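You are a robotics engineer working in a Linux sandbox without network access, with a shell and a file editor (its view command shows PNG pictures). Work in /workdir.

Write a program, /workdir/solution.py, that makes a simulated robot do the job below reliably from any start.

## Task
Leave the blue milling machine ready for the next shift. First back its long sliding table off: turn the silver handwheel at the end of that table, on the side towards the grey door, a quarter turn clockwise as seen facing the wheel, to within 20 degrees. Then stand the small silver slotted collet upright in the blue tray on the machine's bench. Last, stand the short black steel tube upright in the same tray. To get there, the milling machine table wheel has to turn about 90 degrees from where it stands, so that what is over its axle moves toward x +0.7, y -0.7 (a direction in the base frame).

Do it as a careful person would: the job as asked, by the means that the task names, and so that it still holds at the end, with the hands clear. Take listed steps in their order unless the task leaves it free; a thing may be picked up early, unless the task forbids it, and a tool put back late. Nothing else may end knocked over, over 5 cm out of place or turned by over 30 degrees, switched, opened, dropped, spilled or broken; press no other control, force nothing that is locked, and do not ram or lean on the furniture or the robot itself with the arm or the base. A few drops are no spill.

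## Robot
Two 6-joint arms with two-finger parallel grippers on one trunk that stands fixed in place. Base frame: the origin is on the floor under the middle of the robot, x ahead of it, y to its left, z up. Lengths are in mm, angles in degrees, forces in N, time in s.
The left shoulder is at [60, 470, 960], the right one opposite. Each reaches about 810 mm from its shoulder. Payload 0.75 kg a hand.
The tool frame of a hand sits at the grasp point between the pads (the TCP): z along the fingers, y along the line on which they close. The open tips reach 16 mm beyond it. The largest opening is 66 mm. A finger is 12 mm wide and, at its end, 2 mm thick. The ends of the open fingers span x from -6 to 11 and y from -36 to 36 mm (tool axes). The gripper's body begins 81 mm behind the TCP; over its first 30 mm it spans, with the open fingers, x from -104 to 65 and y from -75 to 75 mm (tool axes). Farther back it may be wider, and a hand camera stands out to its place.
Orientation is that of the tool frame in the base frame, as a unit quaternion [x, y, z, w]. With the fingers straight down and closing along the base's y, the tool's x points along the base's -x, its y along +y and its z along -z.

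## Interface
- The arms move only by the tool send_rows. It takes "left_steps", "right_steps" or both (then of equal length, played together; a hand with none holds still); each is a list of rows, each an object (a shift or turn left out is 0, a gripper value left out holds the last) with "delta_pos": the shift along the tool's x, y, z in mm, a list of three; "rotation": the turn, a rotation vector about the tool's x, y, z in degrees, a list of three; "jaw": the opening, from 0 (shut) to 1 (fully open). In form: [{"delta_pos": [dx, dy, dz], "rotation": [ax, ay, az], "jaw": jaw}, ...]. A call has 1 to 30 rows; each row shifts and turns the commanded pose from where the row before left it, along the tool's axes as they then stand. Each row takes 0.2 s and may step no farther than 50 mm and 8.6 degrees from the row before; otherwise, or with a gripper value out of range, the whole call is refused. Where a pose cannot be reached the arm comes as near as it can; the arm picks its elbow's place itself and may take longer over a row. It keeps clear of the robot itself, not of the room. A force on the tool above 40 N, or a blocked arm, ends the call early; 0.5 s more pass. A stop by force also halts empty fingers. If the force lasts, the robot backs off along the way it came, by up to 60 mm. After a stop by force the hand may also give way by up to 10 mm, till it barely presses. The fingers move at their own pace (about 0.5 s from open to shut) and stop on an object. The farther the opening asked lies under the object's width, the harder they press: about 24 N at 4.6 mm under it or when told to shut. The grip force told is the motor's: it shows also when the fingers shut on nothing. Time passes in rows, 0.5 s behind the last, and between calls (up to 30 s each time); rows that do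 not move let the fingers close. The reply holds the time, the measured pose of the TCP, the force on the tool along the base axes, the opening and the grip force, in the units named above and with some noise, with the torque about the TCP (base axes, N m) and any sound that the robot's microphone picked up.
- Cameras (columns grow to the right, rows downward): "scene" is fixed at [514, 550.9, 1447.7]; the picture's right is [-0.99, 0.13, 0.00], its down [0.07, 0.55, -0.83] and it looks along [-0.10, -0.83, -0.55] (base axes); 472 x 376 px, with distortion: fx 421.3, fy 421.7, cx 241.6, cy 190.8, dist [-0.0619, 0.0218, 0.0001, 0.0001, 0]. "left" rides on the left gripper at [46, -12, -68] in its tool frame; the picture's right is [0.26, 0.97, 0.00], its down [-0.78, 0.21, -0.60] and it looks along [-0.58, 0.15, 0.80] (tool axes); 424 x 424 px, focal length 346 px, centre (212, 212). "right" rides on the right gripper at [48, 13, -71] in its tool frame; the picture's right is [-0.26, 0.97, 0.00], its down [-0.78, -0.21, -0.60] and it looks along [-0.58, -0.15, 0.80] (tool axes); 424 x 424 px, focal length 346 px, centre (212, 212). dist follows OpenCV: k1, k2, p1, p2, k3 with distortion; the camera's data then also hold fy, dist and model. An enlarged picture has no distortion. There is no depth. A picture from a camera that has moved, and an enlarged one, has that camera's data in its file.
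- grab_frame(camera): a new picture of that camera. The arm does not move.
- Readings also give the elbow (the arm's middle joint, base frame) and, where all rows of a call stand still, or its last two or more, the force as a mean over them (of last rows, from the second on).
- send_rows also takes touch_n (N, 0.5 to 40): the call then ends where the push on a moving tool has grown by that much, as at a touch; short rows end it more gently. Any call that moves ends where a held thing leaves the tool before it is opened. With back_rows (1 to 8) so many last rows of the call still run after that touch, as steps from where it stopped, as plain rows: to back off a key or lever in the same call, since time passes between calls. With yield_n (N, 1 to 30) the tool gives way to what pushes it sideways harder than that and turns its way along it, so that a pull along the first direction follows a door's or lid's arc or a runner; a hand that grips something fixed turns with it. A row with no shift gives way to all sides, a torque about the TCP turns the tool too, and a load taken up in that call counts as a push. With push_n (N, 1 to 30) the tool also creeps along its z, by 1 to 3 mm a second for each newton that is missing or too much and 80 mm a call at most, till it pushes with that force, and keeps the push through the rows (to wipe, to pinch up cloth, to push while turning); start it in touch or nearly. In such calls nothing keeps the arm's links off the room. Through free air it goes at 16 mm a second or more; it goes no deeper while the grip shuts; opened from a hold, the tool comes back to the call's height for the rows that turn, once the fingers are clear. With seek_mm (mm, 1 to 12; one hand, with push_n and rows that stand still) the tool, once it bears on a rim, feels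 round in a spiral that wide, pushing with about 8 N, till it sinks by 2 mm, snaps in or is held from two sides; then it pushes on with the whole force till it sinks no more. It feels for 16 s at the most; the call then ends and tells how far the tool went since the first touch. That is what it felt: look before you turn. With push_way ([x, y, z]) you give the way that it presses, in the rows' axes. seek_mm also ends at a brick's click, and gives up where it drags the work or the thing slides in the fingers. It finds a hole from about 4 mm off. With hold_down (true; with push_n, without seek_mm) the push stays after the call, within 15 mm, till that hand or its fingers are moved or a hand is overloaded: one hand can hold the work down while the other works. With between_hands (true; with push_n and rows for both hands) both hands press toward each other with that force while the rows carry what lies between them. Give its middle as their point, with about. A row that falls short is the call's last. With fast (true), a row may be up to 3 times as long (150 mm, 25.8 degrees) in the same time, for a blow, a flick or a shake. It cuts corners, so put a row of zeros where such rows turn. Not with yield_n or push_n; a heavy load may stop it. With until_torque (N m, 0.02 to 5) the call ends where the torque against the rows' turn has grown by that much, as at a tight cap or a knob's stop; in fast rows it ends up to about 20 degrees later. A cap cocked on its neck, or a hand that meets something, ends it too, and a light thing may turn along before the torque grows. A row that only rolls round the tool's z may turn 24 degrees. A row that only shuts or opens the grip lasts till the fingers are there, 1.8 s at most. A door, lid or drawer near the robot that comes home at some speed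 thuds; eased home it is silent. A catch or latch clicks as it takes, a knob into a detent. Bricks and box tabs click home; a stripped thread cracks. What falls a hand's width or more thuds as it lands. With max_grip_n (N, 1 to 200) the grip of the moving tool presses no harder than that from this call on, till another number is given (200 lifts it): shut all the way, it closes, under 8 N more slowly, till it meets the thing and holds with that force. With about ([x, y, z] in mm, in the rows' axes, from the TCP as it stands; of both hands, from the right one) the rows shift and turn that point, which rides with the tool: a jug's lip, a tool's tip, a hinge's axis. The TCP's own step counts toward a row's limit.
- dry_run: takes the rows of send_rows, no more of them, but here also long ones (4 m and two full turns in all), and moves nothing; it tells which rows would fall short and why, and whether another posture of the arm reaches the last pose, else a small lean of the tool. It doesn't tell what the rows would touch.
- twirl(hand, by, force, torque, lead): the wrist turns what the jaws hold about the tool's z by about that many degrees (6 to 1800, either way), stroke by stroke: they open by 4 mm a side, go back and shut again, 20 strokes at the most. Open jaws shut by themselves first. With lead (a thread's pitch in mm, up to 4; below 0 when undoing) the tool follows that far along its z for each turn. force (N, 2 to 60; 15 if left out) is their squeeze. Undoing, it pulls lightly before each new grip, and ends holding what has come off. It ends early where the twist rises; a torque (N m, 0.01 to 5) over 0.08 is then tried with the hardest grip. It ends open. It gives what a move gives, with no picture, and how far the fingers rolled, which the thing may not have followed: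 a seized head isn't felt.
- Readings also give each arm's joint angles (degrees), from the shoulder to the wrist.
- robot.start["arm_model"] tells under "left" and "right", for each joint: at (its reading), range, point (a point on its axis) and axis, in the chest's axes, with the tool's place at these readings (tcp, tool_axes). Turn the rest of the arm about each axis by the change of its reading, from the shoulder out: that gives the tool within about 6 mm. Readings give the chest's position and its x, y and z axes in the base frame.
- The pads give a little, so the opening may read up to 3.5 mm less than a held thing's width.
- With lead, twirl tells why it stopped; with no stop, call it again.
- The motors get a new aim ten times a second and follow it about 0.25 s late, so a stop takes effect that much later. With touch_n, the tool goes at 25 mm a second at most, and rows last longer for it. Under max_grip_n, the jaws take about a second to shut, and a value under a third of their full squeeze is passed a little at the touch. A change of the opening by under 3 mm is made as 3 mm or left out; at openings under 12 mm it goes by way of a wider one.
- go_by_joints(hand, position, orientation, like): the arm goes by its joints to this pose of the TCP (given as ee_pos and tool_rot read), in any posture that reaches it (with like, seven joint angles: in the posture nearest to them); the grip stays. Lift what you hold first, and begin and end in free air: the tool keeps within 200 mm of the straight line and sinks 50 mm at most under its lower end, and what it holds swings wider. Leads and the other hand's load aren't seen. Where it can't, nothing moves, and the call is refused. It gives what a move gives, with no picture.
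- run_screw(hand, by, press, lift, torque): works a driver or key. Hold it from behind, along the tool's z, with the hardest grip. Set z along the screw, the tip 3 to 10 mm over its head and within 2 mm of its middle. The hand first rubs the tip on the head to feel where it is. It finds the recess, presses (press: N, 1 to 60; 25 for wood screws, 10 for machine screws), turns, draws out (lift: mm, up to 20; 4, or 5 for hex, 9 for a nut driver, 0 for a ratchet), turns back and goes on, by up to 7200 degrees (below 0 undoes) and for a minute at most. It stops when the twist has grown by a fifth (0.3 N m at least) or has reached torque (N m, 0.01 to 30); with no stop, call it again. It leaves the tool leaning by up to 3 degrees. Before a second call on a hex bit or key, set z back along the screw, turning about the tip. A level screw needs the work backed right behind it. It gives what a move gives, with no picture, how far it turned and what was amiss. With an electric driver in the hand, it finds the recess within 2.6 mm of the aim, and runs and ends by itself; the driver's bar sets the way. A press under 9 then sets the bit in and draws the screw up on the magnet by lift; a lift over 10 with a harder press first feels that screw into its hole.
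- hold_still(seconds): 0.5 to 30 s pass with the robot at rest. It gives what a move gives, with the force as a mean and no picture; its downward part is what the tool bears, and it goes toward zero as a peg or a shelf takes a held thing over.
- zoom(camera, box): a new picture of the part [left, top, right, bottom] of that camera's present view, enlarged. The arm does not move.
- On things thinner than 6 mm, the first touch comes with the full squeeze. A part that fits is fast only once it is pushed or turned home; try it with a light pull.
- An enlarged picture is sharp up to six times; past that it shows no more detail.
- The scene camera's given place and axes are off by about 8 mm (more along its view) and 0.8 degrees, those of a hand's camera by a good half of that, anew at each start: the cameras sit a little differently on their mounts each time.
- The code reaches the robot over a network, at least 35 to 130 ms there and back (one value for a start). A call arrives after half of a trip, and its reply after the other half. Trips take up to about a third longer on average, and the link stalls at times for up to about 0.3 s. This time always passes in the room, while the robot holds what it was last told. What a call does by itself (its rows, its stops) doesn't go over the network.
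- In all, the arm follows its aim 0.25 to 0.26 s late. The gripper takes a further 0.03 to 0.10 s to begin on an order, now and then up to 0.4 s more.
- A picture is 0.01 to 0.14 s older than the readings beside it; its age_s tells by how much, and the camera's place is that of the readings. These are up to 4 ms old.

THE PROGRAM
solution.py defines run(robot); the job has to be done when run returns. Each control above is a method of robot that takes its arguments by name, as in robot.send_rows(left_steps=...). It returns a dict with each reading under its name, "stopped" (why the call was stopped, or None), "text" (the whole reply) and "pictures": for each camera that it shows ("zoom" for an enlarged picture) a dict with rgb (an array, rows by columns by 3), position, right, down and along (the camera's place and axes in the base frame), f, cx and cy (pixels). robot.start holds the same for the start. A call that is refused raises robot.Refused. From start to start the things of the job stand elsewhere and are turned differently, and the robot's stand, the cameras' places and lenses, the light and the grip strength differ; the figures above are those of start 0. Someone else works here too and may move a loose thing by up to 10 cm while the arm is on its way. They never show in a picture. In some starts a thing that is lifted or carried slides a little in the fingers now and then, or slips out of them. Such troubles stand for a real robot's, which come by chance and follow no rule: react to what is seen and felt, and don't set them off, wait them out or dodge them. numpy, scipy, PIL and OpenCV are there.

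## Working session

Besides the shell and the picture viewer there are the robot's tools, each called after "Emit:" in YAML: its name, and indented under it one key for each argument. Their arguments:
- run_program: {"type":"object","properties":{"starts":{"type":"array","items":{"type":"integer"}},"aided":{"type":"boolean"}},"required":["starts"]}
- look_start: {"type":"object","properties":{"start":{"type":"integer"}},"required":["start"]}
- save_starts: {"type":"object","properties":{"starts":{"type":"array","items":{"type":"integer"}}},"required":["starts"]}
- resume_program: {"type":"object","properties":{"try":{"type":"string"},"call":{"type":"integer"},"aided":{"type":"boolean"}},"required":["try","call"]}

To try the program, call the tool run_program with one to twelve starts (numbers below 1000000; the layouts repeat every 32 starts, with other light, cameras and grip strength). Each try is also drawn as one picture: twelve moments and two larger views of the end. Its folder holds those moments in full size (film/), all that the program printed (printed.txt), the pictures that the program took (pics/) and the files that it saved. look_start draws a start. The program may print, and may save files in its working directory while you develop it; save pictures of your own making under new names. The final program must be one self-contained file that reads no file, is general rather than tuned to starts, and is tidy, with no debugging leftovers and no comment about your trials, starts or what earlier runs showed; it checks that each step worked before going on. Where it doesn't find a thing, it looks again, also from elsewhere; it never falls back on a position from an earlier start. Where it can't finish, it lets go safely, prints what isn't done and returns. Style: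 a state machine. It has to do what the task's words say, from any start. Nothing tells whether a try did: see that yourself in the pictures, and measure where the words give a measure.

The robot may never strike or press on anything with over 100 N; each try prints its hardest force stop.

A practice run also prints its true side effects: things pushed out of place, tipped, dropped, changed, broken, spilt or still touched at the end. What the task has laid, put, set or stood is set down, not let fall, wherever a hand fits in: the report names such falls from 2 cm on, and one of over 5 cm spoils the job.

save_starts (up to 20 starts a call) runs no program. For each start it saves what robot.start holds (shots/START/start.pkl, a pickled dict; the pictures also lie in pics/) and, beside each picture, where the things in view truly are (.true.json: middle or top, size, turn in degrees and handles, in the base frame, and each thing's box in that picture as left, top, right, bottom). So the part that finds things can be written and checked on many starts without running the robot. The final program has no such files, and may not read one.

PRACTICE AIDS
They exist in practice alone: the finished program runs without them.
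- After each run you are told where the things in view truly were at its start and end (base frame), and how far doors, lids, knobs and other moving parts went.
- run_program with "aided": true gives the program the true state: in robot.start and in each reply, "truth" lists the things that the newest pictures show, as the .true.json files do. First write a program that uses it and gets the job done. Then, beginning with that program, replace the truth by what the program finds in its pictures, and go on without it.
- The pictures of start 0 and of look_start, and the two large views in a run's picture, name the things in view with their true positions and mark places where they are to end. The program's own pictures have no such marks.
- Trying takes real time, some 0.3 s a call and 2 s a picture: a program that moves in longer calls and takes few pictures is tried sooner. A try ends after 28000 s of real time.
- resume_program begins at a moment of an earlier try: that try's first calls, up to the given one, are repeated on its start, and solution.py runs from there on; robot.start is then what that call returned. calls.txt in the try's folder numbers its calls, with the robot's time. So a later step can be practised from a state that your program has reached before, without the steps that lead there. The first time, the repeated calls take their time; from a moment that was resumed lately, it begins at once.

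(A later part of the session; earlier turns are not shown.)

Emit:
run_program:
  starts: [238,239,240,241,242,243,244,245,246,257,258,261]

```text
start 238: the program ran to its end; ended at 222 s after 126 calls; force stops 0; side effects: none; picture: runs/036_start238/film.png
truly, at the start (base frame, mm): milling machine table wheel middle [747.0, -325.0, 1046.0], turned to -0.0 degrees (shut -7200.0, open 7200.0); collet middle [493.0, -28.0, 867.0], turned -150.0 degrees; out tray top [643.0, -150.0, 855.0], turned -85.0 degrees; steel spacer middle [466.0, 69.0, 880.0], turned 116.0 degrees
truly, at the end (base frame, mm): milling machine table wheel middle [745.0, -325.0, 1053.0], turned to 92.3 degrees (shut -7200.0, open 7200.0); collet middle [650.0, -174.0, 872.0], turned 159.0 degrees; out tray top [644.0, -150.0, 855.0], turned -85.0 degrees; steel spacer middle [630.0, -123.0, 885.0], turned 70.0 degrees
truly, parts that move: milling machine table wheel turns from -7200 (shut) to 7200 (open) degrees: -0 at the start, -0.3 to 99.1 on the way, 92.3 at the end; milling machine table slides from -60 (shut) to 60 (open) mm: -0 at the start, -0 to 0.8 on the way, 0.8 at the end; milling machine vice jaw slides from -1 (shut) to 46 (open) mm: -0 at the start, -0 to -0 on the way, -0 at the end; milling machine cross wheel turns from -2400 (shut) to 4800 (open) degrees: -0 at the start, -0 to -0 on the way, -0 at the end; mill drawer unit chucks drawer slides from 0 (shut) to 257 (open) mm: 0 at the start, 0 to 0 on the way, 0 at the end; mill drawer unit parallels drawer slides from 0 (shut) to 257 (open) mm: 0 at the start, 0 to 0 on the way, 0 at the end; milling machine saddle slides from -20 (shut) to 40 (open) mm: -0 at the start, -0 to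 -0 on the way, -0 at the end
Done: the wheel is turned by 93 degrees, and the collet and the tube stand in the tray.
end: setbacks 0 cpu 39 {'tube': array([ 631., -128.,  884.]), 'collet': array([ 652., -179.,  872.])}

start 239: the program ran to its end; ended at 262 s after 132 calls; force stops 0; side effects: none; picture: runs/036_start239/film.png
truly, at the start (base frame, mm): milling machine table wheel middle [676.0, -395.0, 1046.0], turned to -0.0 degrees (shut -7200.0, open 7200.0); collet middle [376.0, -85.0, 867.0], turned 127.0 degrees; out tray top [523.0, -227.0, 855.0], turned -51.0 degrees; steel spacer middle [447.0, 48.0, 880.0], turned 131.0 degrees; dispatch tray middle [523.0, -227.0, 871.0], turned -51.0 degrees
truly, at the end (base frame, mm): milling machine table wheel middle [675.0, -395.0, 1053.0], turned to 96.2 degrees (shut -7200.0, open 7200.0); collet middle [501.0, -191.0, 872.0], turned -149.0 degrees; out tray top [524.0, -226.0, 855.0], turned -51.0 degrees; steel spacer middle [543.0, -242.0, 885.0], turned 105.0 degrees
truly, parts that move: milling machine table wheel turns from -7200 (shut) to 7200 (open) degrees: -0 at the start, -0.7 to 96.2 on the way, 96.2 at the end; milling machine cross wheel turns from -2400 (shut) to 4800 (open) degrees: -0 at the start, -0 to -0 on the way, -0 at the end; milling machine table slides from -60 (shut) to 60 (open) mm: -0 at the start, -0 to 0.8 on the way, 0.8 at the end; milling machine vice jaw slides from -1 (shut) to 46 (open) mm: -0 at the start, -0 to -0 on the way, -0 at the end; mill drawer unit chucks drawer slides from 0 (shut) to 257 (open) mm: 0 at the start, 0 to 0 on the way, 0 at the end; mill drawer unit parallels drawer slides from 0 (shut) to 257 (open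) mm: 0 at the start, 0 to 0 on the way, 0 at the end; milling machine saddle slides from -20 (shut) to 40 (open) mm: -0 at the start, -0 to -0 on the way, -0 at the end
GRASP: the collet is not where it was
Done: the wheel is turned by 97 degrees, and the collet and the tube stand in the tray.
end: setbacks 1 cpu 46 {'tube': array([ 539., -244.,  884.]), 'collet': array([ 499., -192.,  872.])}

start 240: the program ran to its end; ended at 233 s after 128 calls; force stops 0; side effects: none; picture: runs/036_start240/film.png
truly, at the start (base frame, mm): milling machine table wheel middle [807.0, -152.0, 1046.0], turned to -0.0 degrees (shut -7200.0, open 7200.0); collet middle [323.0, -48.0, 867.0], turned -64.0 degrees; out tray top [632.0, -114.0, 855.0], turned -70.0 degrees; steel spacer middle [416.0, -89.0, 880.0], turned -107.0 degrees; dispatch tray middle [632.0, -114.0, 871.0], turned -70.0 degrees
truly, at the end (base frame, mm): milling machine table wheel middle [807.0, -152.0, 1053.0], turned to 92.3 degrees (shut -7200.0, open 7200.0); collet middle [642.0, -136.0, 872.0], turned -60.0 degrees; out tray top [633.0, -113.0, 855.0], turned -70.0 degrees; steel spacer middle [643.0, -79.0, 885.0], turned -70.0 degrees
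truly, parts that move: milling machine table wheel turns from -7200 (shut) to 7200 (open) degrees: -0 at the start, -0.1 to 95.5 on the way, 92.3 at the end; milling machine cross wheel turns from -2400 (shut) to 4800 (open) degrees: -0 at the start, -0 to -0 on the way, -0 at the end; milling machine table slides from -60 (shut) to 60 (open) mm: -0 at the start, -0 to 0.8 on the way, 0.8 at the end; milling machine vice jaw slides from -1 (shut) to 46 (open) mm: 0 at the start, 0 to 0 on the way, 0 at the end; mill drawer unit chucks drawer slides from 0 (shut) to 257 (open) mm: 0 at the start, 0 to 0 on the way, 0 at the end; mill drawer unit parallels drawer slides from 0 (shut) to 257 (open) mm: 0 at the start, 0 to 0 on the way, 0 at the end; milling machine saddle slides from -20 (shut) to 40 (open) mm: -0 at the start, -0 to -0 on the way, -0 at the end
Done: the wheel is turned by 96 degrees, and the collet and the tube stand in the tray.
end: setbacks 0 cpu 39 {'tube': array([660., -83., 884.]), 'collet': array([ 657., -139.,  872.])}

start 241: the program ran to its end; ended at 206 s after 112 calls; force stops 4, the hardest at 40 N; side effects: none; picture: runs/036_start241/film.png
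truly, at the start (base frame, mm): milling machine table wheel middle [807.0, -202.0, 1046.0], turned to -0.0 degrees (shut -7200.0, open 7200.0); collet middle [355.0, -201.0, 867.0], turned 71.0 degrees; out tray top [581.0, -130.0, 854.0], turned 24.0 degrees; steel spacer middle [323.0, 29.0, 880.0], turned 64.0 degrees; dispatch tray middle [581.0, -130.0, 870.0], turned 24.0 degrees
truly, at the end (base frame, mm): milling machine table wheel middle [807.0, -203.0, 1053.0], turned to 95.2 degrees (shut -7200.0, open 7200.0); collet middle [559.0, -141.0, 871.0], turned 22.0 degrees; out tray top [583.0, -129.0, 854.0], turned 24.0 degrees; steel spacer middle [610.0, -125.0, 884.0], turned 77.0 degrees
truly, parts that move: milling machine table wheel turns from -7200 (shut) to 7200 (open) degrees: -0 at the start, -0.2 to 95.2 on the way, 95.2 at the end; milling machine table slides from -60 (shut) to 60 (open) mm: -0 at the start, -0 to 0.8 on the way, 0.8 at the end; milling machine vice jaw slides from -1 (shut) to 46 (open) mm: -0 at the start, -0 to -0 on the way, -0 at the end; mill drawer unit chucks drawer slides from 0 (shut) to 257 (open) mm: 0 at the start, 0 to 0 on the way, 0 at the end; mill drawer unit parallels drawer slides from 0 (shut) to 257 (open) mm: 0 at the start, 0 to 0 on the way, 0 at the end; milling machine saddle slides from -20 (shut) to 40 (open) mm: -0 at the start, -0 to -0 on the way, -0 at the end
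  stop: 44.6 stopped in row 3 (right hand): the force on the tool passed its limit  [ 16.  28.  20.  -1.  42. -76.]
  stop: 46.3 stopped in row 5 (right hand): the force on the tool passed its limit  [ 16.  29.  19.  -1.  42. -76.]
  stop: 50.0 stopped in row 3 (right hand): the force on the tool passed its limit  [ 16.  32.  24.  -2.  40. -73.]
  stop: 51.1 stopped in row 3 (right hand): the force on the tool passed its limit  [ 16.  34.  28.  -3.  38. -73.]
Done: the wheel is turned by 93 degrees, and the collet and the tube stand in the tray.
end: setbacks 0 cpu 40 {'tube': array([ 605., -131.,  884.]), 'collet': array([ 553., -147.,  872.])}

start 242: the program ran to its end; ended at 205 s after 113 calls; force stops 2, the hardest at 40 N; side effects: none; picture: runs/036_start242/film.png
truly, at the start (base frame, mm): milling machine table wheel middle [807.0, -152.0, 1046.0], turned to -0.0 degrees (shut -7200.0, open 7200.0); collet middle [308.0, -37.0, 867.0], turned -48.0 degrees; out tray top [624.0, -104.0, 855.0], turned -146.0 degrees; steel spacer middle [303.0, 82.0, 880.0], turned -2.0 degrees; dispatch tray middle [624.0, -104.0, 871.0], turned -146.0 degrees
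truly, at the end (base frame, mm): milling machine table wheel middle [806.0, -152.0, 1053.0], turned to 91.4 degrees (shut -7200.0, open 7200.0); collet middle [599.0, -121.0, 873.0], turned -107.0 degrees; out tray top [625.0, -104.0, 855.0], turned -146.0 degrees; steel spacer middle [658.0, -82.0, 885.0], turned -51.0 degrees
truly, parts that move: milling machine table wheel turns from -7200 (shut) to 7200 (open) degrees: -0 at the start, -0.4 to 91.6 on the way, 91.4 at the end; milling machine cross wheel turns from -2400 (shut) to 4800 (open) degrees: -0 at the start, -0.1 to -0 on the way, -0.1 at the end; milling machine table slides from -60 (shut) to 60 (open) mm: -0 at the start, -0 to 0.8 on the way, 0.8 at the end; milling machine vice jaw slides from -1 (shut) to 46 (open) mm: -0 at the start, -0 to -0 on the way, -0 at the end; mill drawer unit chucks drawer slides from 0 (shut) to 257 (open) mm: 0 at the start, 0 to 0 on the way, 0 at the end; mill drawer unit parallels drawer slides from 0 (shut) to 257 (open) mm: 0 at the start, 0 to 0 on the way, 0 at the end; milling machine saddle slides from -20 (shut) to 40 (open) mm: -0 at the start, -0 to -0 on the way, -0 at the end
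  stop: 40.9 stopped in row 4 (right hand): the force on the tool passed its limit  [ 26.  25.  23. -47.  32. -37.]
  stop: 42.2 stopped in row 4 (right hand): the force on the tool passed its limit  [ 26.  25.  24. -49.  32. -35.]
Done: the wheel is turned by 92 degrees, and the collet and the tube stand in the tray.
end: setbacks 0 cpu 38 {'tube': array([657., -82., 884.]), 'collet': array([ 601., -125.,  872.])}

start 243: the program ran to its end; ended at 225 s after 119 calls; force stops 0; side effects: none; picture: runs/036_start243/film.png
truly, at the start (base frame, mm): milling machine table wheel middle [747.0, -325.0, 1046.0], turned to -0.0 degrees (shut -7200.0, open 7200.0); collet middle [499.0, -37.0, 867.0], turned 116.0 degrees; out tray top [673.0, -185.0, 855.0], turned -139.0 degrees; steel spacer middle [424.0, -10.0, 880.0], turned 3.0 degrees
truly, at the end (base frame, mm): milling machine table wheel middle [745.0, -324.0, 1053.0], turned to 91.3 degrees (shut -7200.0, open 7200.0); collet middle [651.0, -207.0, 872.0], turned 77.0 degrees; out tray top [674.0, -185.0, 855.0], turned -139.0 degrees; steel spacer middle [693.0, -166.0, 885.0], turned 30.0 degrees
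truly, parts that move: milling machine table wheel turns from -7200 (shut) to 7200 (open) degrees: -0 at the start, -0.5 to 101.3 on the way, 91.3 at the end; milling machine cross wheel turns from -2400 (shut) to 4800 (open) degrees: -0 at the start, -0 to -0 on the way, -0 at the end; milling machine table slides from -60 (shut) to 60 (open) mm: -0 at the start, -0 to 0.8 on the way, 0.8 at the end; milling machine vice jaw slides from -1 (shut) to 46 (open) mm: -0 at the start, -0 to -0 on the way, -0 at the end; mill drawer unit chucks drawer slides from 0 (shut) to 257 (open) mm: 0 at the start, 0 to 0 on the way, 0 at the end; mill drawer unit parallels drawer slides from 0 (shut) to 257 (open) mm: 0 at the start, 0 to 0 on the way, 0 at the end; milling machine saddle slides from -20 (shut) to 40 (open) mm: -0 at the start, -0 to -0 on the way, -0 at the end
Done: the wheel is turned by 92 degrees, and the collet and the tube stand in the tray.
end: setbacks 0 cpu 42 {'tube': array([ 696., -166.,  884.]), 'collet': array([ 653., -208.,  872.])}

start 244: the program ran to its end; ended at 219 s after 115 calls; force stops 0; side effects: none; picture: runs/036_start244/film.png
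truly, at the start (base frame, mm): milling machine table wheel middle [605.0, -537.0, 1046.0], turned to -0.0 degrees (shut -7200.0, open 7200.0); collet middle [346.0, -158.0, 867.0], turned 20.0 degrees; out tray top [525.0, -365.0, 854.0], turned -149.0 degrees; steel spacer middle [392.0, -189.0, 880.0], turned -80.0 degrees
truly, at the end (base frame, mm): milling machine table wheel middle [604.0, -537.0, 1053.0], turned to 91.4 degrees (shut -7200.0, open 7200.0); collet middle [501.0, -383.0, 871.0], turned 74.0 degrees; out tray top [526.0, -365.0, 854.0], turned -149.0 degrees; steel spacer middle [554.0, -353.0, 884.0], turned -21.0 degrees
truly, parts that move: milling machine table wheel turns from -7200 (shut) to 7200 (open) degrees: -0 at the start, -2.1 to 91.4 on the way, 91.4 at the end; milling machine table slides from -60 (shut) to 60 (open) mm: -0 at the start, -0 to 0.8 on the way, 0.8 at the end; milling machine vice jaw slides from -1 (shut) to 46 (open) mm: -0 at the start, -0 to -0 on the way, -0 at the end; mill drawer unit chucks drawer slides from 0 (shut) to 257 (open) mm: 0 at the start, 0 to 0 on the way, 0 at the end; mill drawer unit parallels drawer slides from 0 (shut) to 257 (open) mm: 0 at the start, 0 to 0 on the way, 0 at the end; milling machine saddle slides from -20 (shut) to 40 (open) mm: -0 at the start, -0 to -0 on the way, -0 at the end; milling machine spindle turns from 0 (shut) to 360 (open) degrees: 0 at the start, 0 to 0 on the way, 0 at the end
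Done: the wheel is turned by 94 degrees, and the collet and the tube stand in the tray.
end: setbacks 0 cpu 45 {'tube': array([ 554., -350.,  884.]), 'collet': array([ 501., -381.,  872.])}

start 245: the program ran to its end; ended at 214 s after 118 calls; force stops 0; side effects: none; picture: runs/036_start245/film.png
truly, at the start (base frame, mm): milling machine table wheel middle [676.0, -466.0, 1046.0], turned to -0.0 degrees (shut -7200.0, open 7200.0); collet middle [479.0, -113.0, 867.0], turned -91.0 degrees; out tray top [504.0, -256.0, 855.0], turned 143.0 degrees; steel spacer middle [385.0, -68.0, 880.0], turned 104.0 degrees
truly, at the end (base frame, mm): milling machine table wheel middle [675.0, -466.0, 1053.0], turned to 95.3 degrees (shut -7200.0, open 7200.0); collet middle [488.0, -234.0, 872.0], turned -79.0 degrees; out tray top [507.0, -254.0, 855.0], turned 143.0 degrees; steel spacer middle [538.0, -272.0, 885.0], turned 67.0 degrees
truly, parts that move: milling machine table wheel turns from -7200 (shut) to 7200 (open) degrees: -0 at the start, -0.8 to 95.3 on the way, 95.3 at the end; milling machine table slides from -60 (shut) to 60 (open) mm: -0 at the start, -0 to 0.8 on the way, 0.8 at the end; milling machine vice jaw slides from -1 (shut) to 46 (open) mm: -0 at the start, -0 to -0 on the way, -0 at the end; mill drawer unit chucks drawer slides from 0 (shut) to 257 (open) mm: 0 at the start, 0 to 0 on the way, 0 at the end; mill drawer unit parallels drawer slides from 0 (shut) to 257 (open) mm: 0 at the start, 0 to 0 on the way, 0 at the end; milling machine saddle slides from -20 (shut) to 40 (open) mm: -0 at the start, -0 to -0 on the way, -0 at the end
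READ_WHEEL: the crank is not where it was
SET_DOWN: the tube has slid in the fingers
Done: the wheel is turned by 95 degrees, and the collet and the tube stand in the tray.
end: setbacks 2 cpu 44 {'tube': array([ 531., -272.,  884.]), 'collet': array([ 482., -235.,  872.])}

start 246: the program ran to its end; ended at 229 s after 135 calls; force stops 0; side effects: none; picture: runs/036_start246/film.png
truly, at the start (base frame, mm): milling machine table wheel middle [747.0, -325.0, 1046.0], turned to -0.0 degrees (shut -7200.0, open 7200.0); collet middle [477.0, 115.0, 867.0], turned -94.0 degrees; out tray top [690.0, -190.0, 854.0], turned -73.0 degrees; steel spacer middle [636.0, -18.0, 880.0], turned -77.0 degrees; dispatch tray middle [690.0, -190.0, 870.0], turned -73.0 degrees
truly, at the end (base frame, mm): milling machine table wheel middle [745.0, -324.0, 1053.0], turned to 92.3 degrees (shut -7200.0, open 7200.0); collet middle [708.0, -160.0, 871.0], turned -128.0 degrees; out tray top [690.0, -190.0, 854.0], turned -73.0 degrees; steel spacer middle [721.0, -224.0, 884.0], turned -119.0 degrees
truly, parts that move: milling machine table wheel turns from -7200 (shut) to 7200 (open) degrees: -0 at the start, -0.3 to 92.3 on the way, 92.3 at the end; milling machine table slides from -60 (shut) to 60 (open) mm: -0 at the start, -0 to 0.8 on the way, 0.8 at the end; milling machine vice jaw slides from -1 (shut) to 46 (open) mm: -0 at the start, -0 to -0 on the way, -0 at the end; mill drawer unit chucks drawer slides from 0 (shut) to 257 (open) mm: 0 at the start, 0 to 0 on the way, 0 at the end; mill drawer unit parallels drawer slides from 0 (shut) to 257 (open) mm: 0 at the start, 0 to 0 on the way, 0 at the end; milling machine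 saddle slides from -20 (shut) to 40 (open) mm: -0 at the start, -0 to -0 on the way, -0 at the end; milling machine cross wheel turns from -2400 (shut) to 4800 (open) degrees: -0 at the start, -0 to -0 on the way, -0 at the end
SET_DOWN: the tube has slid in the fingers
SET_DOWN: the tube has slid in the fingers
Done: the wheel is turned by 93 degrees, and the collet and the tube stand in the tray.
end: setbacks 2 cpu 42 {'tube': array([ 721., -225.,  884.]), 'collet': array([ 708., -164.,  872.])}

start 257: the program ran to its end; ended at 224 s after 126 calls; force stops 4, the hardest at 40 N; side effects: none; picture: runs/036_start257/film.png
truly, at the start (base frame, mm): milling machine table wheel middle [807.0, -152.0, 1046.0], turned to -0.0 degrees (shut -7200.0, open 7200.0); collet middle [348.0, -96.0, 867.0], turned 42.0 degrees; out tray top [470.0, -131.0, 855.0], turned 8.0 degrees; steel spacer middle [410.0, -36.0, 880.0], turned -40.0 degrees; dispatch tray middle [470.0, -131.0, 871.0], turned 8.0 degrees
truly, at the end (base frame, mm): milling machine table wheel middle [806.0, -153.0, 1052.0], turned to 85.5 degrees (shut -7200.0, open 7200.0); collet middle [446.0, -123.0, 872.0], turned 68.0 degrees; out tray top [471.0, -131.0, 855.0], turned 8.0 degrees; steel spacer middle [518.0, -118.0, 885.0], turned -75.0 degrees; dispatch tray middle [471.0, -130.0, 871.0], turned 8.0 degrees
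truly, parts that move: milling machine table wheel turns from -7200 (shut) to 7200 (open) degrees: -0 at the start, -0 to 85.5 on the way, 85.5 at the end; milling machine cross wheel turns from -2400 (shut) to 4800 (open) degrees: -0 at the start, -0 to -0 on the way, -0 at the end; milling machine table slides from -60 (shut) to 60 (open) mm: -0 at the start, -0 to 0.7 on the way, 0.7 at the end; milling machine vice jaw slides from -1 (shut) to 46 (open) mm: -0 at the start, -0 to -0 on the way, -0 at the end; mill drawer unit chucks drawer slides from 0 (shut) to 257 (open) mm: 0 at the start, 0 to 0 on the way, 0 at the end; mill drawer unit parallels drawer slides from 0 (shut) to 257 (open) mm: 0 at the start, 0 to 0 on the way, 0 at the end
  stop: 42.8 stopped in row 4 (right hand): the force on the tool passed its limit  [ 24.  26.  24. -35.  30. -46.]
  stop: 44.0 stopped in row 3 (right hand): the force on the tool passed its limit  [ 24.  27.  25. -36.  30. -45.]
  stop: 45.7 stopped in row 5 (right hand): the force on the tool passed its limit  [ 25.  27.  25. -37.  31. -45.]
  stop: 48.7 stopped in row 4 (right hand): the force on the tool passed its limit  [ 25.  27.  23. -40.  34. -43.]
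GRASP: the collet is not where it was
Done: the wheel is turned by 84 degrees, and the collet and the tube stand in the tray.
end: setbacks 1 cpu 46 {'tube': array([ 503., -118.,  884.]), 'collet': array([ 430., -123.,  872.])}

start 258: the program ran to its end; ended at 271 s after 149 calls; force stops 0; side effects: none; picture: runs/036_start258/film.png
truly, at the start (base frame, mm): milling machine table wheel middle [807.0, -152.0, 1046.0], turned to -0.0 degrees (shut -7200.0, open 7200.0); collet middle [381.0, -126.0, 867.0], turned 51.0 degrees; out tray top [674.0, -76.0, 854.0], turned 32.0 degrees; steel spacer middle [447.0, -103.0, 880.0], turned -137.0 degrees
truly, at the end (base frame, mm): milling machine table wheel middle [806.0, -152.0, 1052.0], turned to 88.9 degrees (shut -7200.0, open 7200.0); collet middle [654.0, -93.0, 871.0], turned 118.0 degrees; out tray top [674.0, -76.0, 854.0], turned 32.0 degrees; steel spacer middle [622.0, -86.0, 884.0], turned -88.0 degrees
truly, parts that move: milling machine table wheel turns from -7200 (shut) to 7200 (open) degrees: -0 at the start, -0 to 90 on the way, 88.9 at the end; milling machine cross wheel turns from -2400 (shut) to 4800 (open) degrees: -0 at the start, -0.1 to -0 on the way, -0.1 at the end; milling machine table slides from -60 (shut) to 60 (open) mm: -0 at the start, -0 to 0.8 on the way, 0.7 at the end; mill drawer unit chucks drawer slides from 0 (shut) to 257 (open) mm: 0 at the start, 0 to 0 on the way, 0 at the end; mill drawer unit parallels drawer slides from 0 (shut) to 257 (open) mm: 0 at the start, 0 to 0 on the way, 0 at the end; milling machine saddle slides from -20 (shut) to 40 (open) mm: -0 at the start, -0 to -0 on the way, -0 at the end
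SET_DOWN: the collet has slid in the fingers
CHECK: the collet is not to be seen in the tray
Done: the wheel is turned by 93 degrees, and the collet and the tube stand in the tray.
end: setbacks 2 cpu 53 {'tube': array([630., -83., 884.]), 'collet': array([662., -91., 872.])}

start 261: the program ran to its end; ended at 185 s after 111 calls; force stops 0; side effects: none; picture: runs/036_start261/film.png
truly, at the start (base frame, mm): milling machine table wheel middle [676.0, -466.0, 1046.0], turned to -0.0 degrees (shut -7200.0, open 7200.0); collet middle [398.0, -182.0, 867.0], turned -16.0 degrees; out tray top [576.0, -309.0, 855.0], turned 111.0 degrees; steel spacer middle [451.0, 10.0, 880.0], turned -38.0 degrees; dispatch tray middle [576.0, -309.0, 871.0], turned 111.0 degrees
truly, at the end (base frame, mm): milling machine table wheel middle [675.0, -466.0, 1053.0], turned to 92.0 degrees (shut -7200.0, open 7200.0); collet middle [591.0, -333.0, 872.0], turned -59.0 degrees; out tray top [577.0, -309.0, 855.0], turned 111.0 degrees; steel spacer middle [573.0, -282.0, 885.0], turned -70.0 degrees; dispatch tray middle [578.0, -308.0, 871.0], turned 111.0 degrees
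truly, parts that move: milling machine table wheel turns from -7200 (shut) to 7200 (open) degrees: -0 at the start, -0.6 to 92 on the way, 92 at the end; milling machine table slides from -60 (shut) to 60 (open) mm: -0 at the start, -0 to 0.8 on the way, 0.8 at the end; milling machine vice jaw slides from -1 (shut) to 46 (open) mm: -0 at the start, -0 to -0 on the way, 0 at the end; mill drawer unit chucks drawer slides from 0 (shut) to 257 (open) mm: 0 at the start, 0 to 0 on the way, 0 at the end; mill drawer unit parallels drawer slides from 0 (shut) to 257 (open) mm: 0 at the start, 0 to 0 on the way, 0 at the end; milling machine saddle slides from -20 (shut) to 40 (open) mm: -0 at the start, -0 to -0 on the way, -0 at the end
READ_WHEEL: the crank is not where it was
Done: the wheel is turned by 93 degrees, and the collet and the tube stand in the tray.
end: setbacks 1 cpu 38 {'tube': array([ 573., -281.,  884.]), 'collet': array([ 592., -330.,  872.])}
```

```bash
cd /workdir; grep -v '^      t' runs/036_start258/log.txt | cut -c1-220 | tail -80; cat runs/036_start258/printed.txt | tail -20
```

```text
    #21 track collet_edges 0.74/0.85 at [655.6 -81.6 923.1] moved [ 0.8 -0.  -7.6] [-34.1  46.3  -4. ] hand [ 0.  0. -0.] [0. 0. 0.]
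  SETBACK the collet has slid in the fingers
RECOVER cpu 26 err [-4.4  3.   1.9] [2.3 0.1 0.7]
SURVEY cpu 26 err [-4.4  3.   1.9] [2.3 0.1 0.7]
    #22 search tray_edges 0.60/0.64 (array([677. , -69.9, 850. ]), array([ 0., -0.,  1.]))
CARRY cpu 28 err [-4.4  3.   1.9] [2.3 0.1 0.7]
    #23 track collet_edges 0.76/0.85 at [655.7 -81.1 923.1] moved [-0. -0. -0.] [-0.   0.1 -0. ] hand [ 0.  0. -0.] [0. 0. 0.]
SET_DOWN cpu 28 err [-4.4  3.   1.9] [2.3 0.1 0.7]
    #24 track tray_edges 0.66/0.76 at [677.7 -69.6 849.9] moved [ 0.7  0.4 -0.1] [ 0.   0.  -0.2] hand [0. 0. 0.] [0. 0. 0.]
    #25 track tray_edges 0.60/0.38 at [682.2 -70.9 850. ] moved [ 5.2 -1.   0. ] [0. 0. 0.] hand [-1.7  0.3 -1.5] [ 2.9  2.  -1. ]
    #26 track collet_edges 0.80/0.85 at [383.1 -60.  923.9] moved [ 0.1  0.  -0.2] [-0.1  0.3 -0.2] hand [ 0.  0. -0.] [0. 0. 0.]
    #27 track tray_edges 0.60/0.45 at [681.9 -71.  850. ] moved [-0.3 -0.   0. ] [0. 0. 0.] hand [1.  0.1 2.2] [-0.1  0.6 -0. ]
    #28 track collet_edges 0.81/0.85 at [391.  -66.3 897.7] moved [ 0.3  0.  -0.3] [-0.1  0.4 -0.4] hand [ 0.  0. -0.] [0. 0. 0.]
    #29 track tray_edges 0.59/0.44 at [681.7 -70.9 850. ] moved [-0.2  0.1  0. ] [0. 0. 0.] hand [ 1.2 -0.7 -0.6] [ 0.3 -0.1 -0.2]
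    #30 track collet_edges 0.77/0.85 at [392.3 -66.8 873.9] moved [ 0.4 -0.  -0.4] [-0.3  0.4 -0.7] hand [ 0.  0. -0.] [0. 0. 0.]
RELEASE cpu 30 err [-4.8  2.6  2. ] [-0.5  1.5  3.6]
    #31 track tray_edges 0.56/0.45 at [681.8 -71.  850. ] moved [ 0.1 -0.1  0. ] [0. 0. 0.] hand [-0.8  0.7 -0.2] [ 0.1 -0.  -0.5]
    #32 track collet_edges 0.76/0.85 at [391.6 -62.8 869.7] moved [ 0.2 -0.3 -0.2] [-1.2  0.8 -1.1] hand [ 0.  0. -0.] [0. 0. 0.]
CHECK cpu 30 err [-4.2  3.5  1.9] [-0.3  1.5  4.1]
    #33 track tray_edges none
    #34 track collet_edges 0.61/1.00 at [391.9 -74.7 867.2] moved [  0.6 -12.2   0.2] [ 0.  -0.  -1.2] hand [ 0.  0. -0.] [0. 0. 0.]
  SETBACK the collet is not to be seen in the tray
RECOVER cpu 31 err [-4.2  3.5  1.9] [-0.3  1.5  4.1]
SURVEY cpu 31 err [-4.2  3.5  1.9] [-0.3  1.5  4.1]
    #35 search tray_edges 0.68/0.76 (array([683.6, -69.9, 849.8]), array([ 0., -0.,  1.]))
    #36 search collet_edges 0.32/1.00 (array([441. , -77.3, 867.1]), array([ 0., -0.,  1.]))
    #37 search tube_edges 0.79/1.00 (array([455.6, -96.2, 879.6]), array([ 0., -0.,  1.]))
    #38 search collet_edges 0.76/0.82 (array([399.5, -63.8, 867.7]), array([ 0., -0.,  1.]))
PLAN cpu 35 err [-4.2  3.5  1.9] [-0.3  1.5  4.1]
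  plan 5.7 right lean 40 [[ 63.5  49.1  82.  -51.6  49.6  92.3]] [[33.1 26.3 38.3 -3.8 36.5  1.3]]
APPROACH cpu 37 err [-4.2  3.5  1.9] [-0.3  1.5  4.1]
    #39 track collet_edges 0.73/1.00 at [390.  -63.8 867. ] moved [-9.  -0.5  0. ] [ 0.   0.  -1.2] hand [ 1.1  0.1 -4.9] [0.8 2.8 0.3]
GRASP cpu 38 err [-3.3  3.8  6.9] [-0.7  4.4  4. ]
    #40 track collet_edges 0.76/1.00 at [391.5 -61.2 867. ] moved [1.5 2.6 0. ] [0.  0.  0.8] hand [-0.5 -0.9 -1.9] [-1.2 -0.1 -0.3]
    #41 track collet_edges 0.79/1.00 at [391.7 -61.1 867. ] moved [0.2 0.1 0. ] [0.  0.  0.3] hand [-1.  -0.4 -0.5] [-0.2 -0.4 -0.1]
    #42 track collet_edges 0.73/1.00 at [392. -61. 867.] moved [0.3 0.1 0. ] [0.  0.  0.4] hand [-1.  -0.3  0.7] [-0.  -0.5 -0. ]
CARRY cpu 39 err [-0.3  2.4  6.4] [0.6 3.3 3.3]
    #43 track collet_edges 0.79/0.81 at [391.  -61.4 905.8] moved [-0.5  0.1  0.4] [-0.9  0.1  0.3] hand [ 0. -0. -0.] [0. 0. 0.]
SET_DOWN cpu 40 err [-0.3  2.4  6.4] [0.6 3.3 3.3]
    #44 track tray_edges 0.62/0.60 at [675.3 -68.5 850. ] moved [-1.4 -0.8 -0. ] [ 0.   0.  -0.4] hand [ 0.  0. -0.] [0. 0. 0.]
    #45 track tray_edges 0.66/0.20 at [678.1 -70.  850. ] moved [ 1.5 -2.4  0. ] [0. 0. 0.] hand [-0.5  0.8  8.4] [-0.1 -3.9  1.8]
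    #46 track collet_edges 0.77/0.80 at [652.9 -82.  932.4] moved [-0.1  0.2  0.2] [0.2 0.1 3. ] hand [ 0.  0. -0.] [0. 0. 0.]
    #47 track tray_edges 0.56/0.14 at [677.9 -69.7 850. ] moved [-0.2  0.3  0. ] [0. 0. 0.] hand [ 0.7 -1.1  1.2] [ 0.1 -0.4 -0.3]
    #48 track collet_edges 0.78/0.81 at [656.2 -84.1 900.3] moved [-0.3 -0.2  0.1] [ 0.4 -0.5  2.4] hand [ 0.  0. -0.] [0. 0. 0.]
    #49 track tray_edges 0.67/0.13 at [677.6 -69.8 850. ] moved [-0.2 -0.2  0. ] [0. 0. 0.] hand [ 1.8  1.1 -3.4] [ 3.9  1.9 -0.4]
    #50 track collet_edges 0.75/0.81 at [654.5 -83.  873.9] moved [-0.6 -0.4  0.2] [ 0.6 -0.8  2.7] hand [ 0.  0. -0.] [0. 0. 0.]
RELEASE cpu 41 err [-6.2  1.6  3.4] [-1.4 -0.9  3.4]
    #51 track tray_edges 0.70/0.12 at [677.3 -70.  850. ] moved [-0.3 -0.2  0. ] [0. 0. 0.] hand [ 2.1  1.3 -1.7] [ 0.5 -0.1  0.2]
CHECK cpu 41 err [-6.9  1.5  6.3] [-1.7 -1.3  3.5]
    #52 track tray_edges 0.70/0.98 at [684.1 -68.9 850. ] moved [6.8 1.1 0. ] [0. 0. 0.] hand [-1.9 -0.3  3.2] [-1.3  2.   0.7]
    #53 track collet_edges 0.58/1.00 at [662.2 -87.3 873.4] moved [-2.4 -7.4  1.9] [ 0.  -0.   4.4] hand [ 0.  0. -0.] [0. 0. 0.]
SURVEY cpu 42 err [-6.8  1.5  2.5] [-1.4  1.   2.5]
    #54 search tray_edges 0.66/0.76 (array([685.2, -68.4, 849.8]), array([-0., -0.,  1.]))
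    #55 search tube_edges 0.83/1.00 (array([456.5, -95.4, 879.5]), array([ 0., -0.,  1.]))
PLAN cpu 45 err [-6.8  1.5  2.5] [-1.4  1.   2.5]
  plan 8.2 right lean 40 [[ 54.7  51.5  82.6 -49.7  42.5  80.6]] [[33.8 31.8 45.7  1.7 35.1 -6.8]]
APPROACH cpu 48 err [-6.8  1.5  2.5] [-1.4  1.   2.5]
    #56 track tube_edges 0.83/1.00 at [452.7 -98.9 880. ] moved [-4.2 -3.1  0. ] [ 0.   0.  -1.1] hand [ 0.5  0.4 -2.7] [0.6 3.2 0.3]
GRASP cpu 48 err [-6.2  2.1  5.2] [-1.3  4.2  2.1]
    #57 track tube_edges 0.79/0.85 at [450.7 -94.5 880. ] moved [-2.   4.4  0. ] [ 0.  0. -0.] hand [ 0.6 -1.4 -5.3] [-0.2  0.2 -0.3]
    #58 track tube_edges 0.73/0.90 at [450.9 -94.5 880. ] moved [ 0.2 -0.   0. ] [ 0.   0.  -0.8] hand [-0.8  0.  -0.4] [-0.  -0.7  0.1]
    #59 track tube_edges 0.67/0.91 at [450.9 -94.6 880. ] moved [ 0.  -0.1  0. ] [ 0.   0.  -0.5] hand [-0.2  0.6  0.7] [ 0.  -0.5  0.1]
CARRY cpu 49 err [-2.5  1.5  8.6] [-1.   3.2  2.1]
    #60 track tube_edges 0.68/0.66 at [450.7 -95.4 918.3] moved [ 0.6  0.2 -0.3] [0.4 0.3 0.7] hand [ 0. -0. -0.] [0. 0. 0.]
SET_DOWN cpu 50 err [-2.5  1.5  8.6] [-1.   3.2  2.1]
    #61 track tray_edges 0.62/0.75 at [679.1 -67.3 849.9] moved [-0.1  0.  -0.1] [ 0.   0.  -0.3] hand [0. 0. 0.] [0. 0. 0.]
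    #62 track tray_edges 0.70/0.26 at [679.5 -67.8 850. ] moved [ 0.3 -0.5  0. ] [0. 0. 0.] hand [-0.1  0.2  5. ] [-0.3 -3.3 -0.8]
    #63 track tube_edges 0.60/0.64 at [625.3 -77.2 940.5] moved [ 2.1  1.4 -0.8] [ 0.1  1.1 -3. ] hand [ 0.  0. -0.] [0. 0. 0.]
    #64 track tray_edges 0.70/0.22 at [679.4 -67.1 850. ] moved [-0.1  0.7  0. ] [0. 0. 0.] hand [ 0.3 -2.1  0.8] [ 0.9  0.2 -0.2]
    #65 track tube_edges 0.68/0.66 at [625.6 -82.6 913.9] moved [-0.6 -0.4  0.2] [ 0.2 -0.1  2.1] hand [ 0.  0. -0.] [0. 0. 0.]
    #66 track tray_edges 0.71/0.18 at [679.3 -66.7 850. ] moved [-0.1  0.4  0. ] [0. 0. 0.] hand [ 1.  -2.9  1.3] [2.7 1.  0.4]
RELEASE cpu 51 err [-6.  -3.5  2.3] [-1.8 -0.2  3.7]
    #67 track tray_edges 0.67/0.15 at [679.4 -66.6 850. ] moved [0.1 0.1 0. ] [0. 0. 0.] hand [-0.6 -0.5 -0.4] [ 0.2 -0.1 -0.2]
CHECK cpu 51 err [-5.1 -3.5  2.1] [-1.7 -0.4  4. ]
    #68 track tray_edges 0.69/1.00 at [681.6 -71.5 850. ] moved [ 2.2 -4.9  0. ] [0. 0. 0.] hand [-0.6  1.4  0.6] [-0.1 -1.2  0.9]
    #69 track collet_edges 0.52/0.83 at [660.8 -90.8 872.9] moved [-0.5 -0.5  1.4] [ 0.   0.  -0.5] hand [ 0.  0. -0.] [0. 0. 0.]
    #70 track tray_edges 0.69/1.00 at [681.9 -72.1 850. ] moved [ 0.3 -0.6  0. ] [0. 0. 0.] hand [-0.1  0.2  0.5] [-0.   0.1 -0.1]
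    #71 track tube_edges 0.73/0.80 at [629.8 -82.9 884.2] moved [ 2.6  2.4 -0.3] [ 0.  -0.   2.9] hand [ 0.  0. -0.] [0. 0. 0.]
WITHDRAW cpu 53 err [-6.1 -2.   1.2] [-1.1 -1.1  3. ]
REPORT cpu 53 err [-6.1 -2.   1.2] [-1.1 -1.1  3. ]
SET_DOWN: the collet has slid in the fingers
CHECK: the collet is not to be seen in the tray
Done: the wheel is turned by 93 degrees, and the collet and the tube stand in the tray.
end: setbacks 2 cpu 53 {'tube': array([630., -83., 884.]), 'collet': array([662., -91., 872.])}
```

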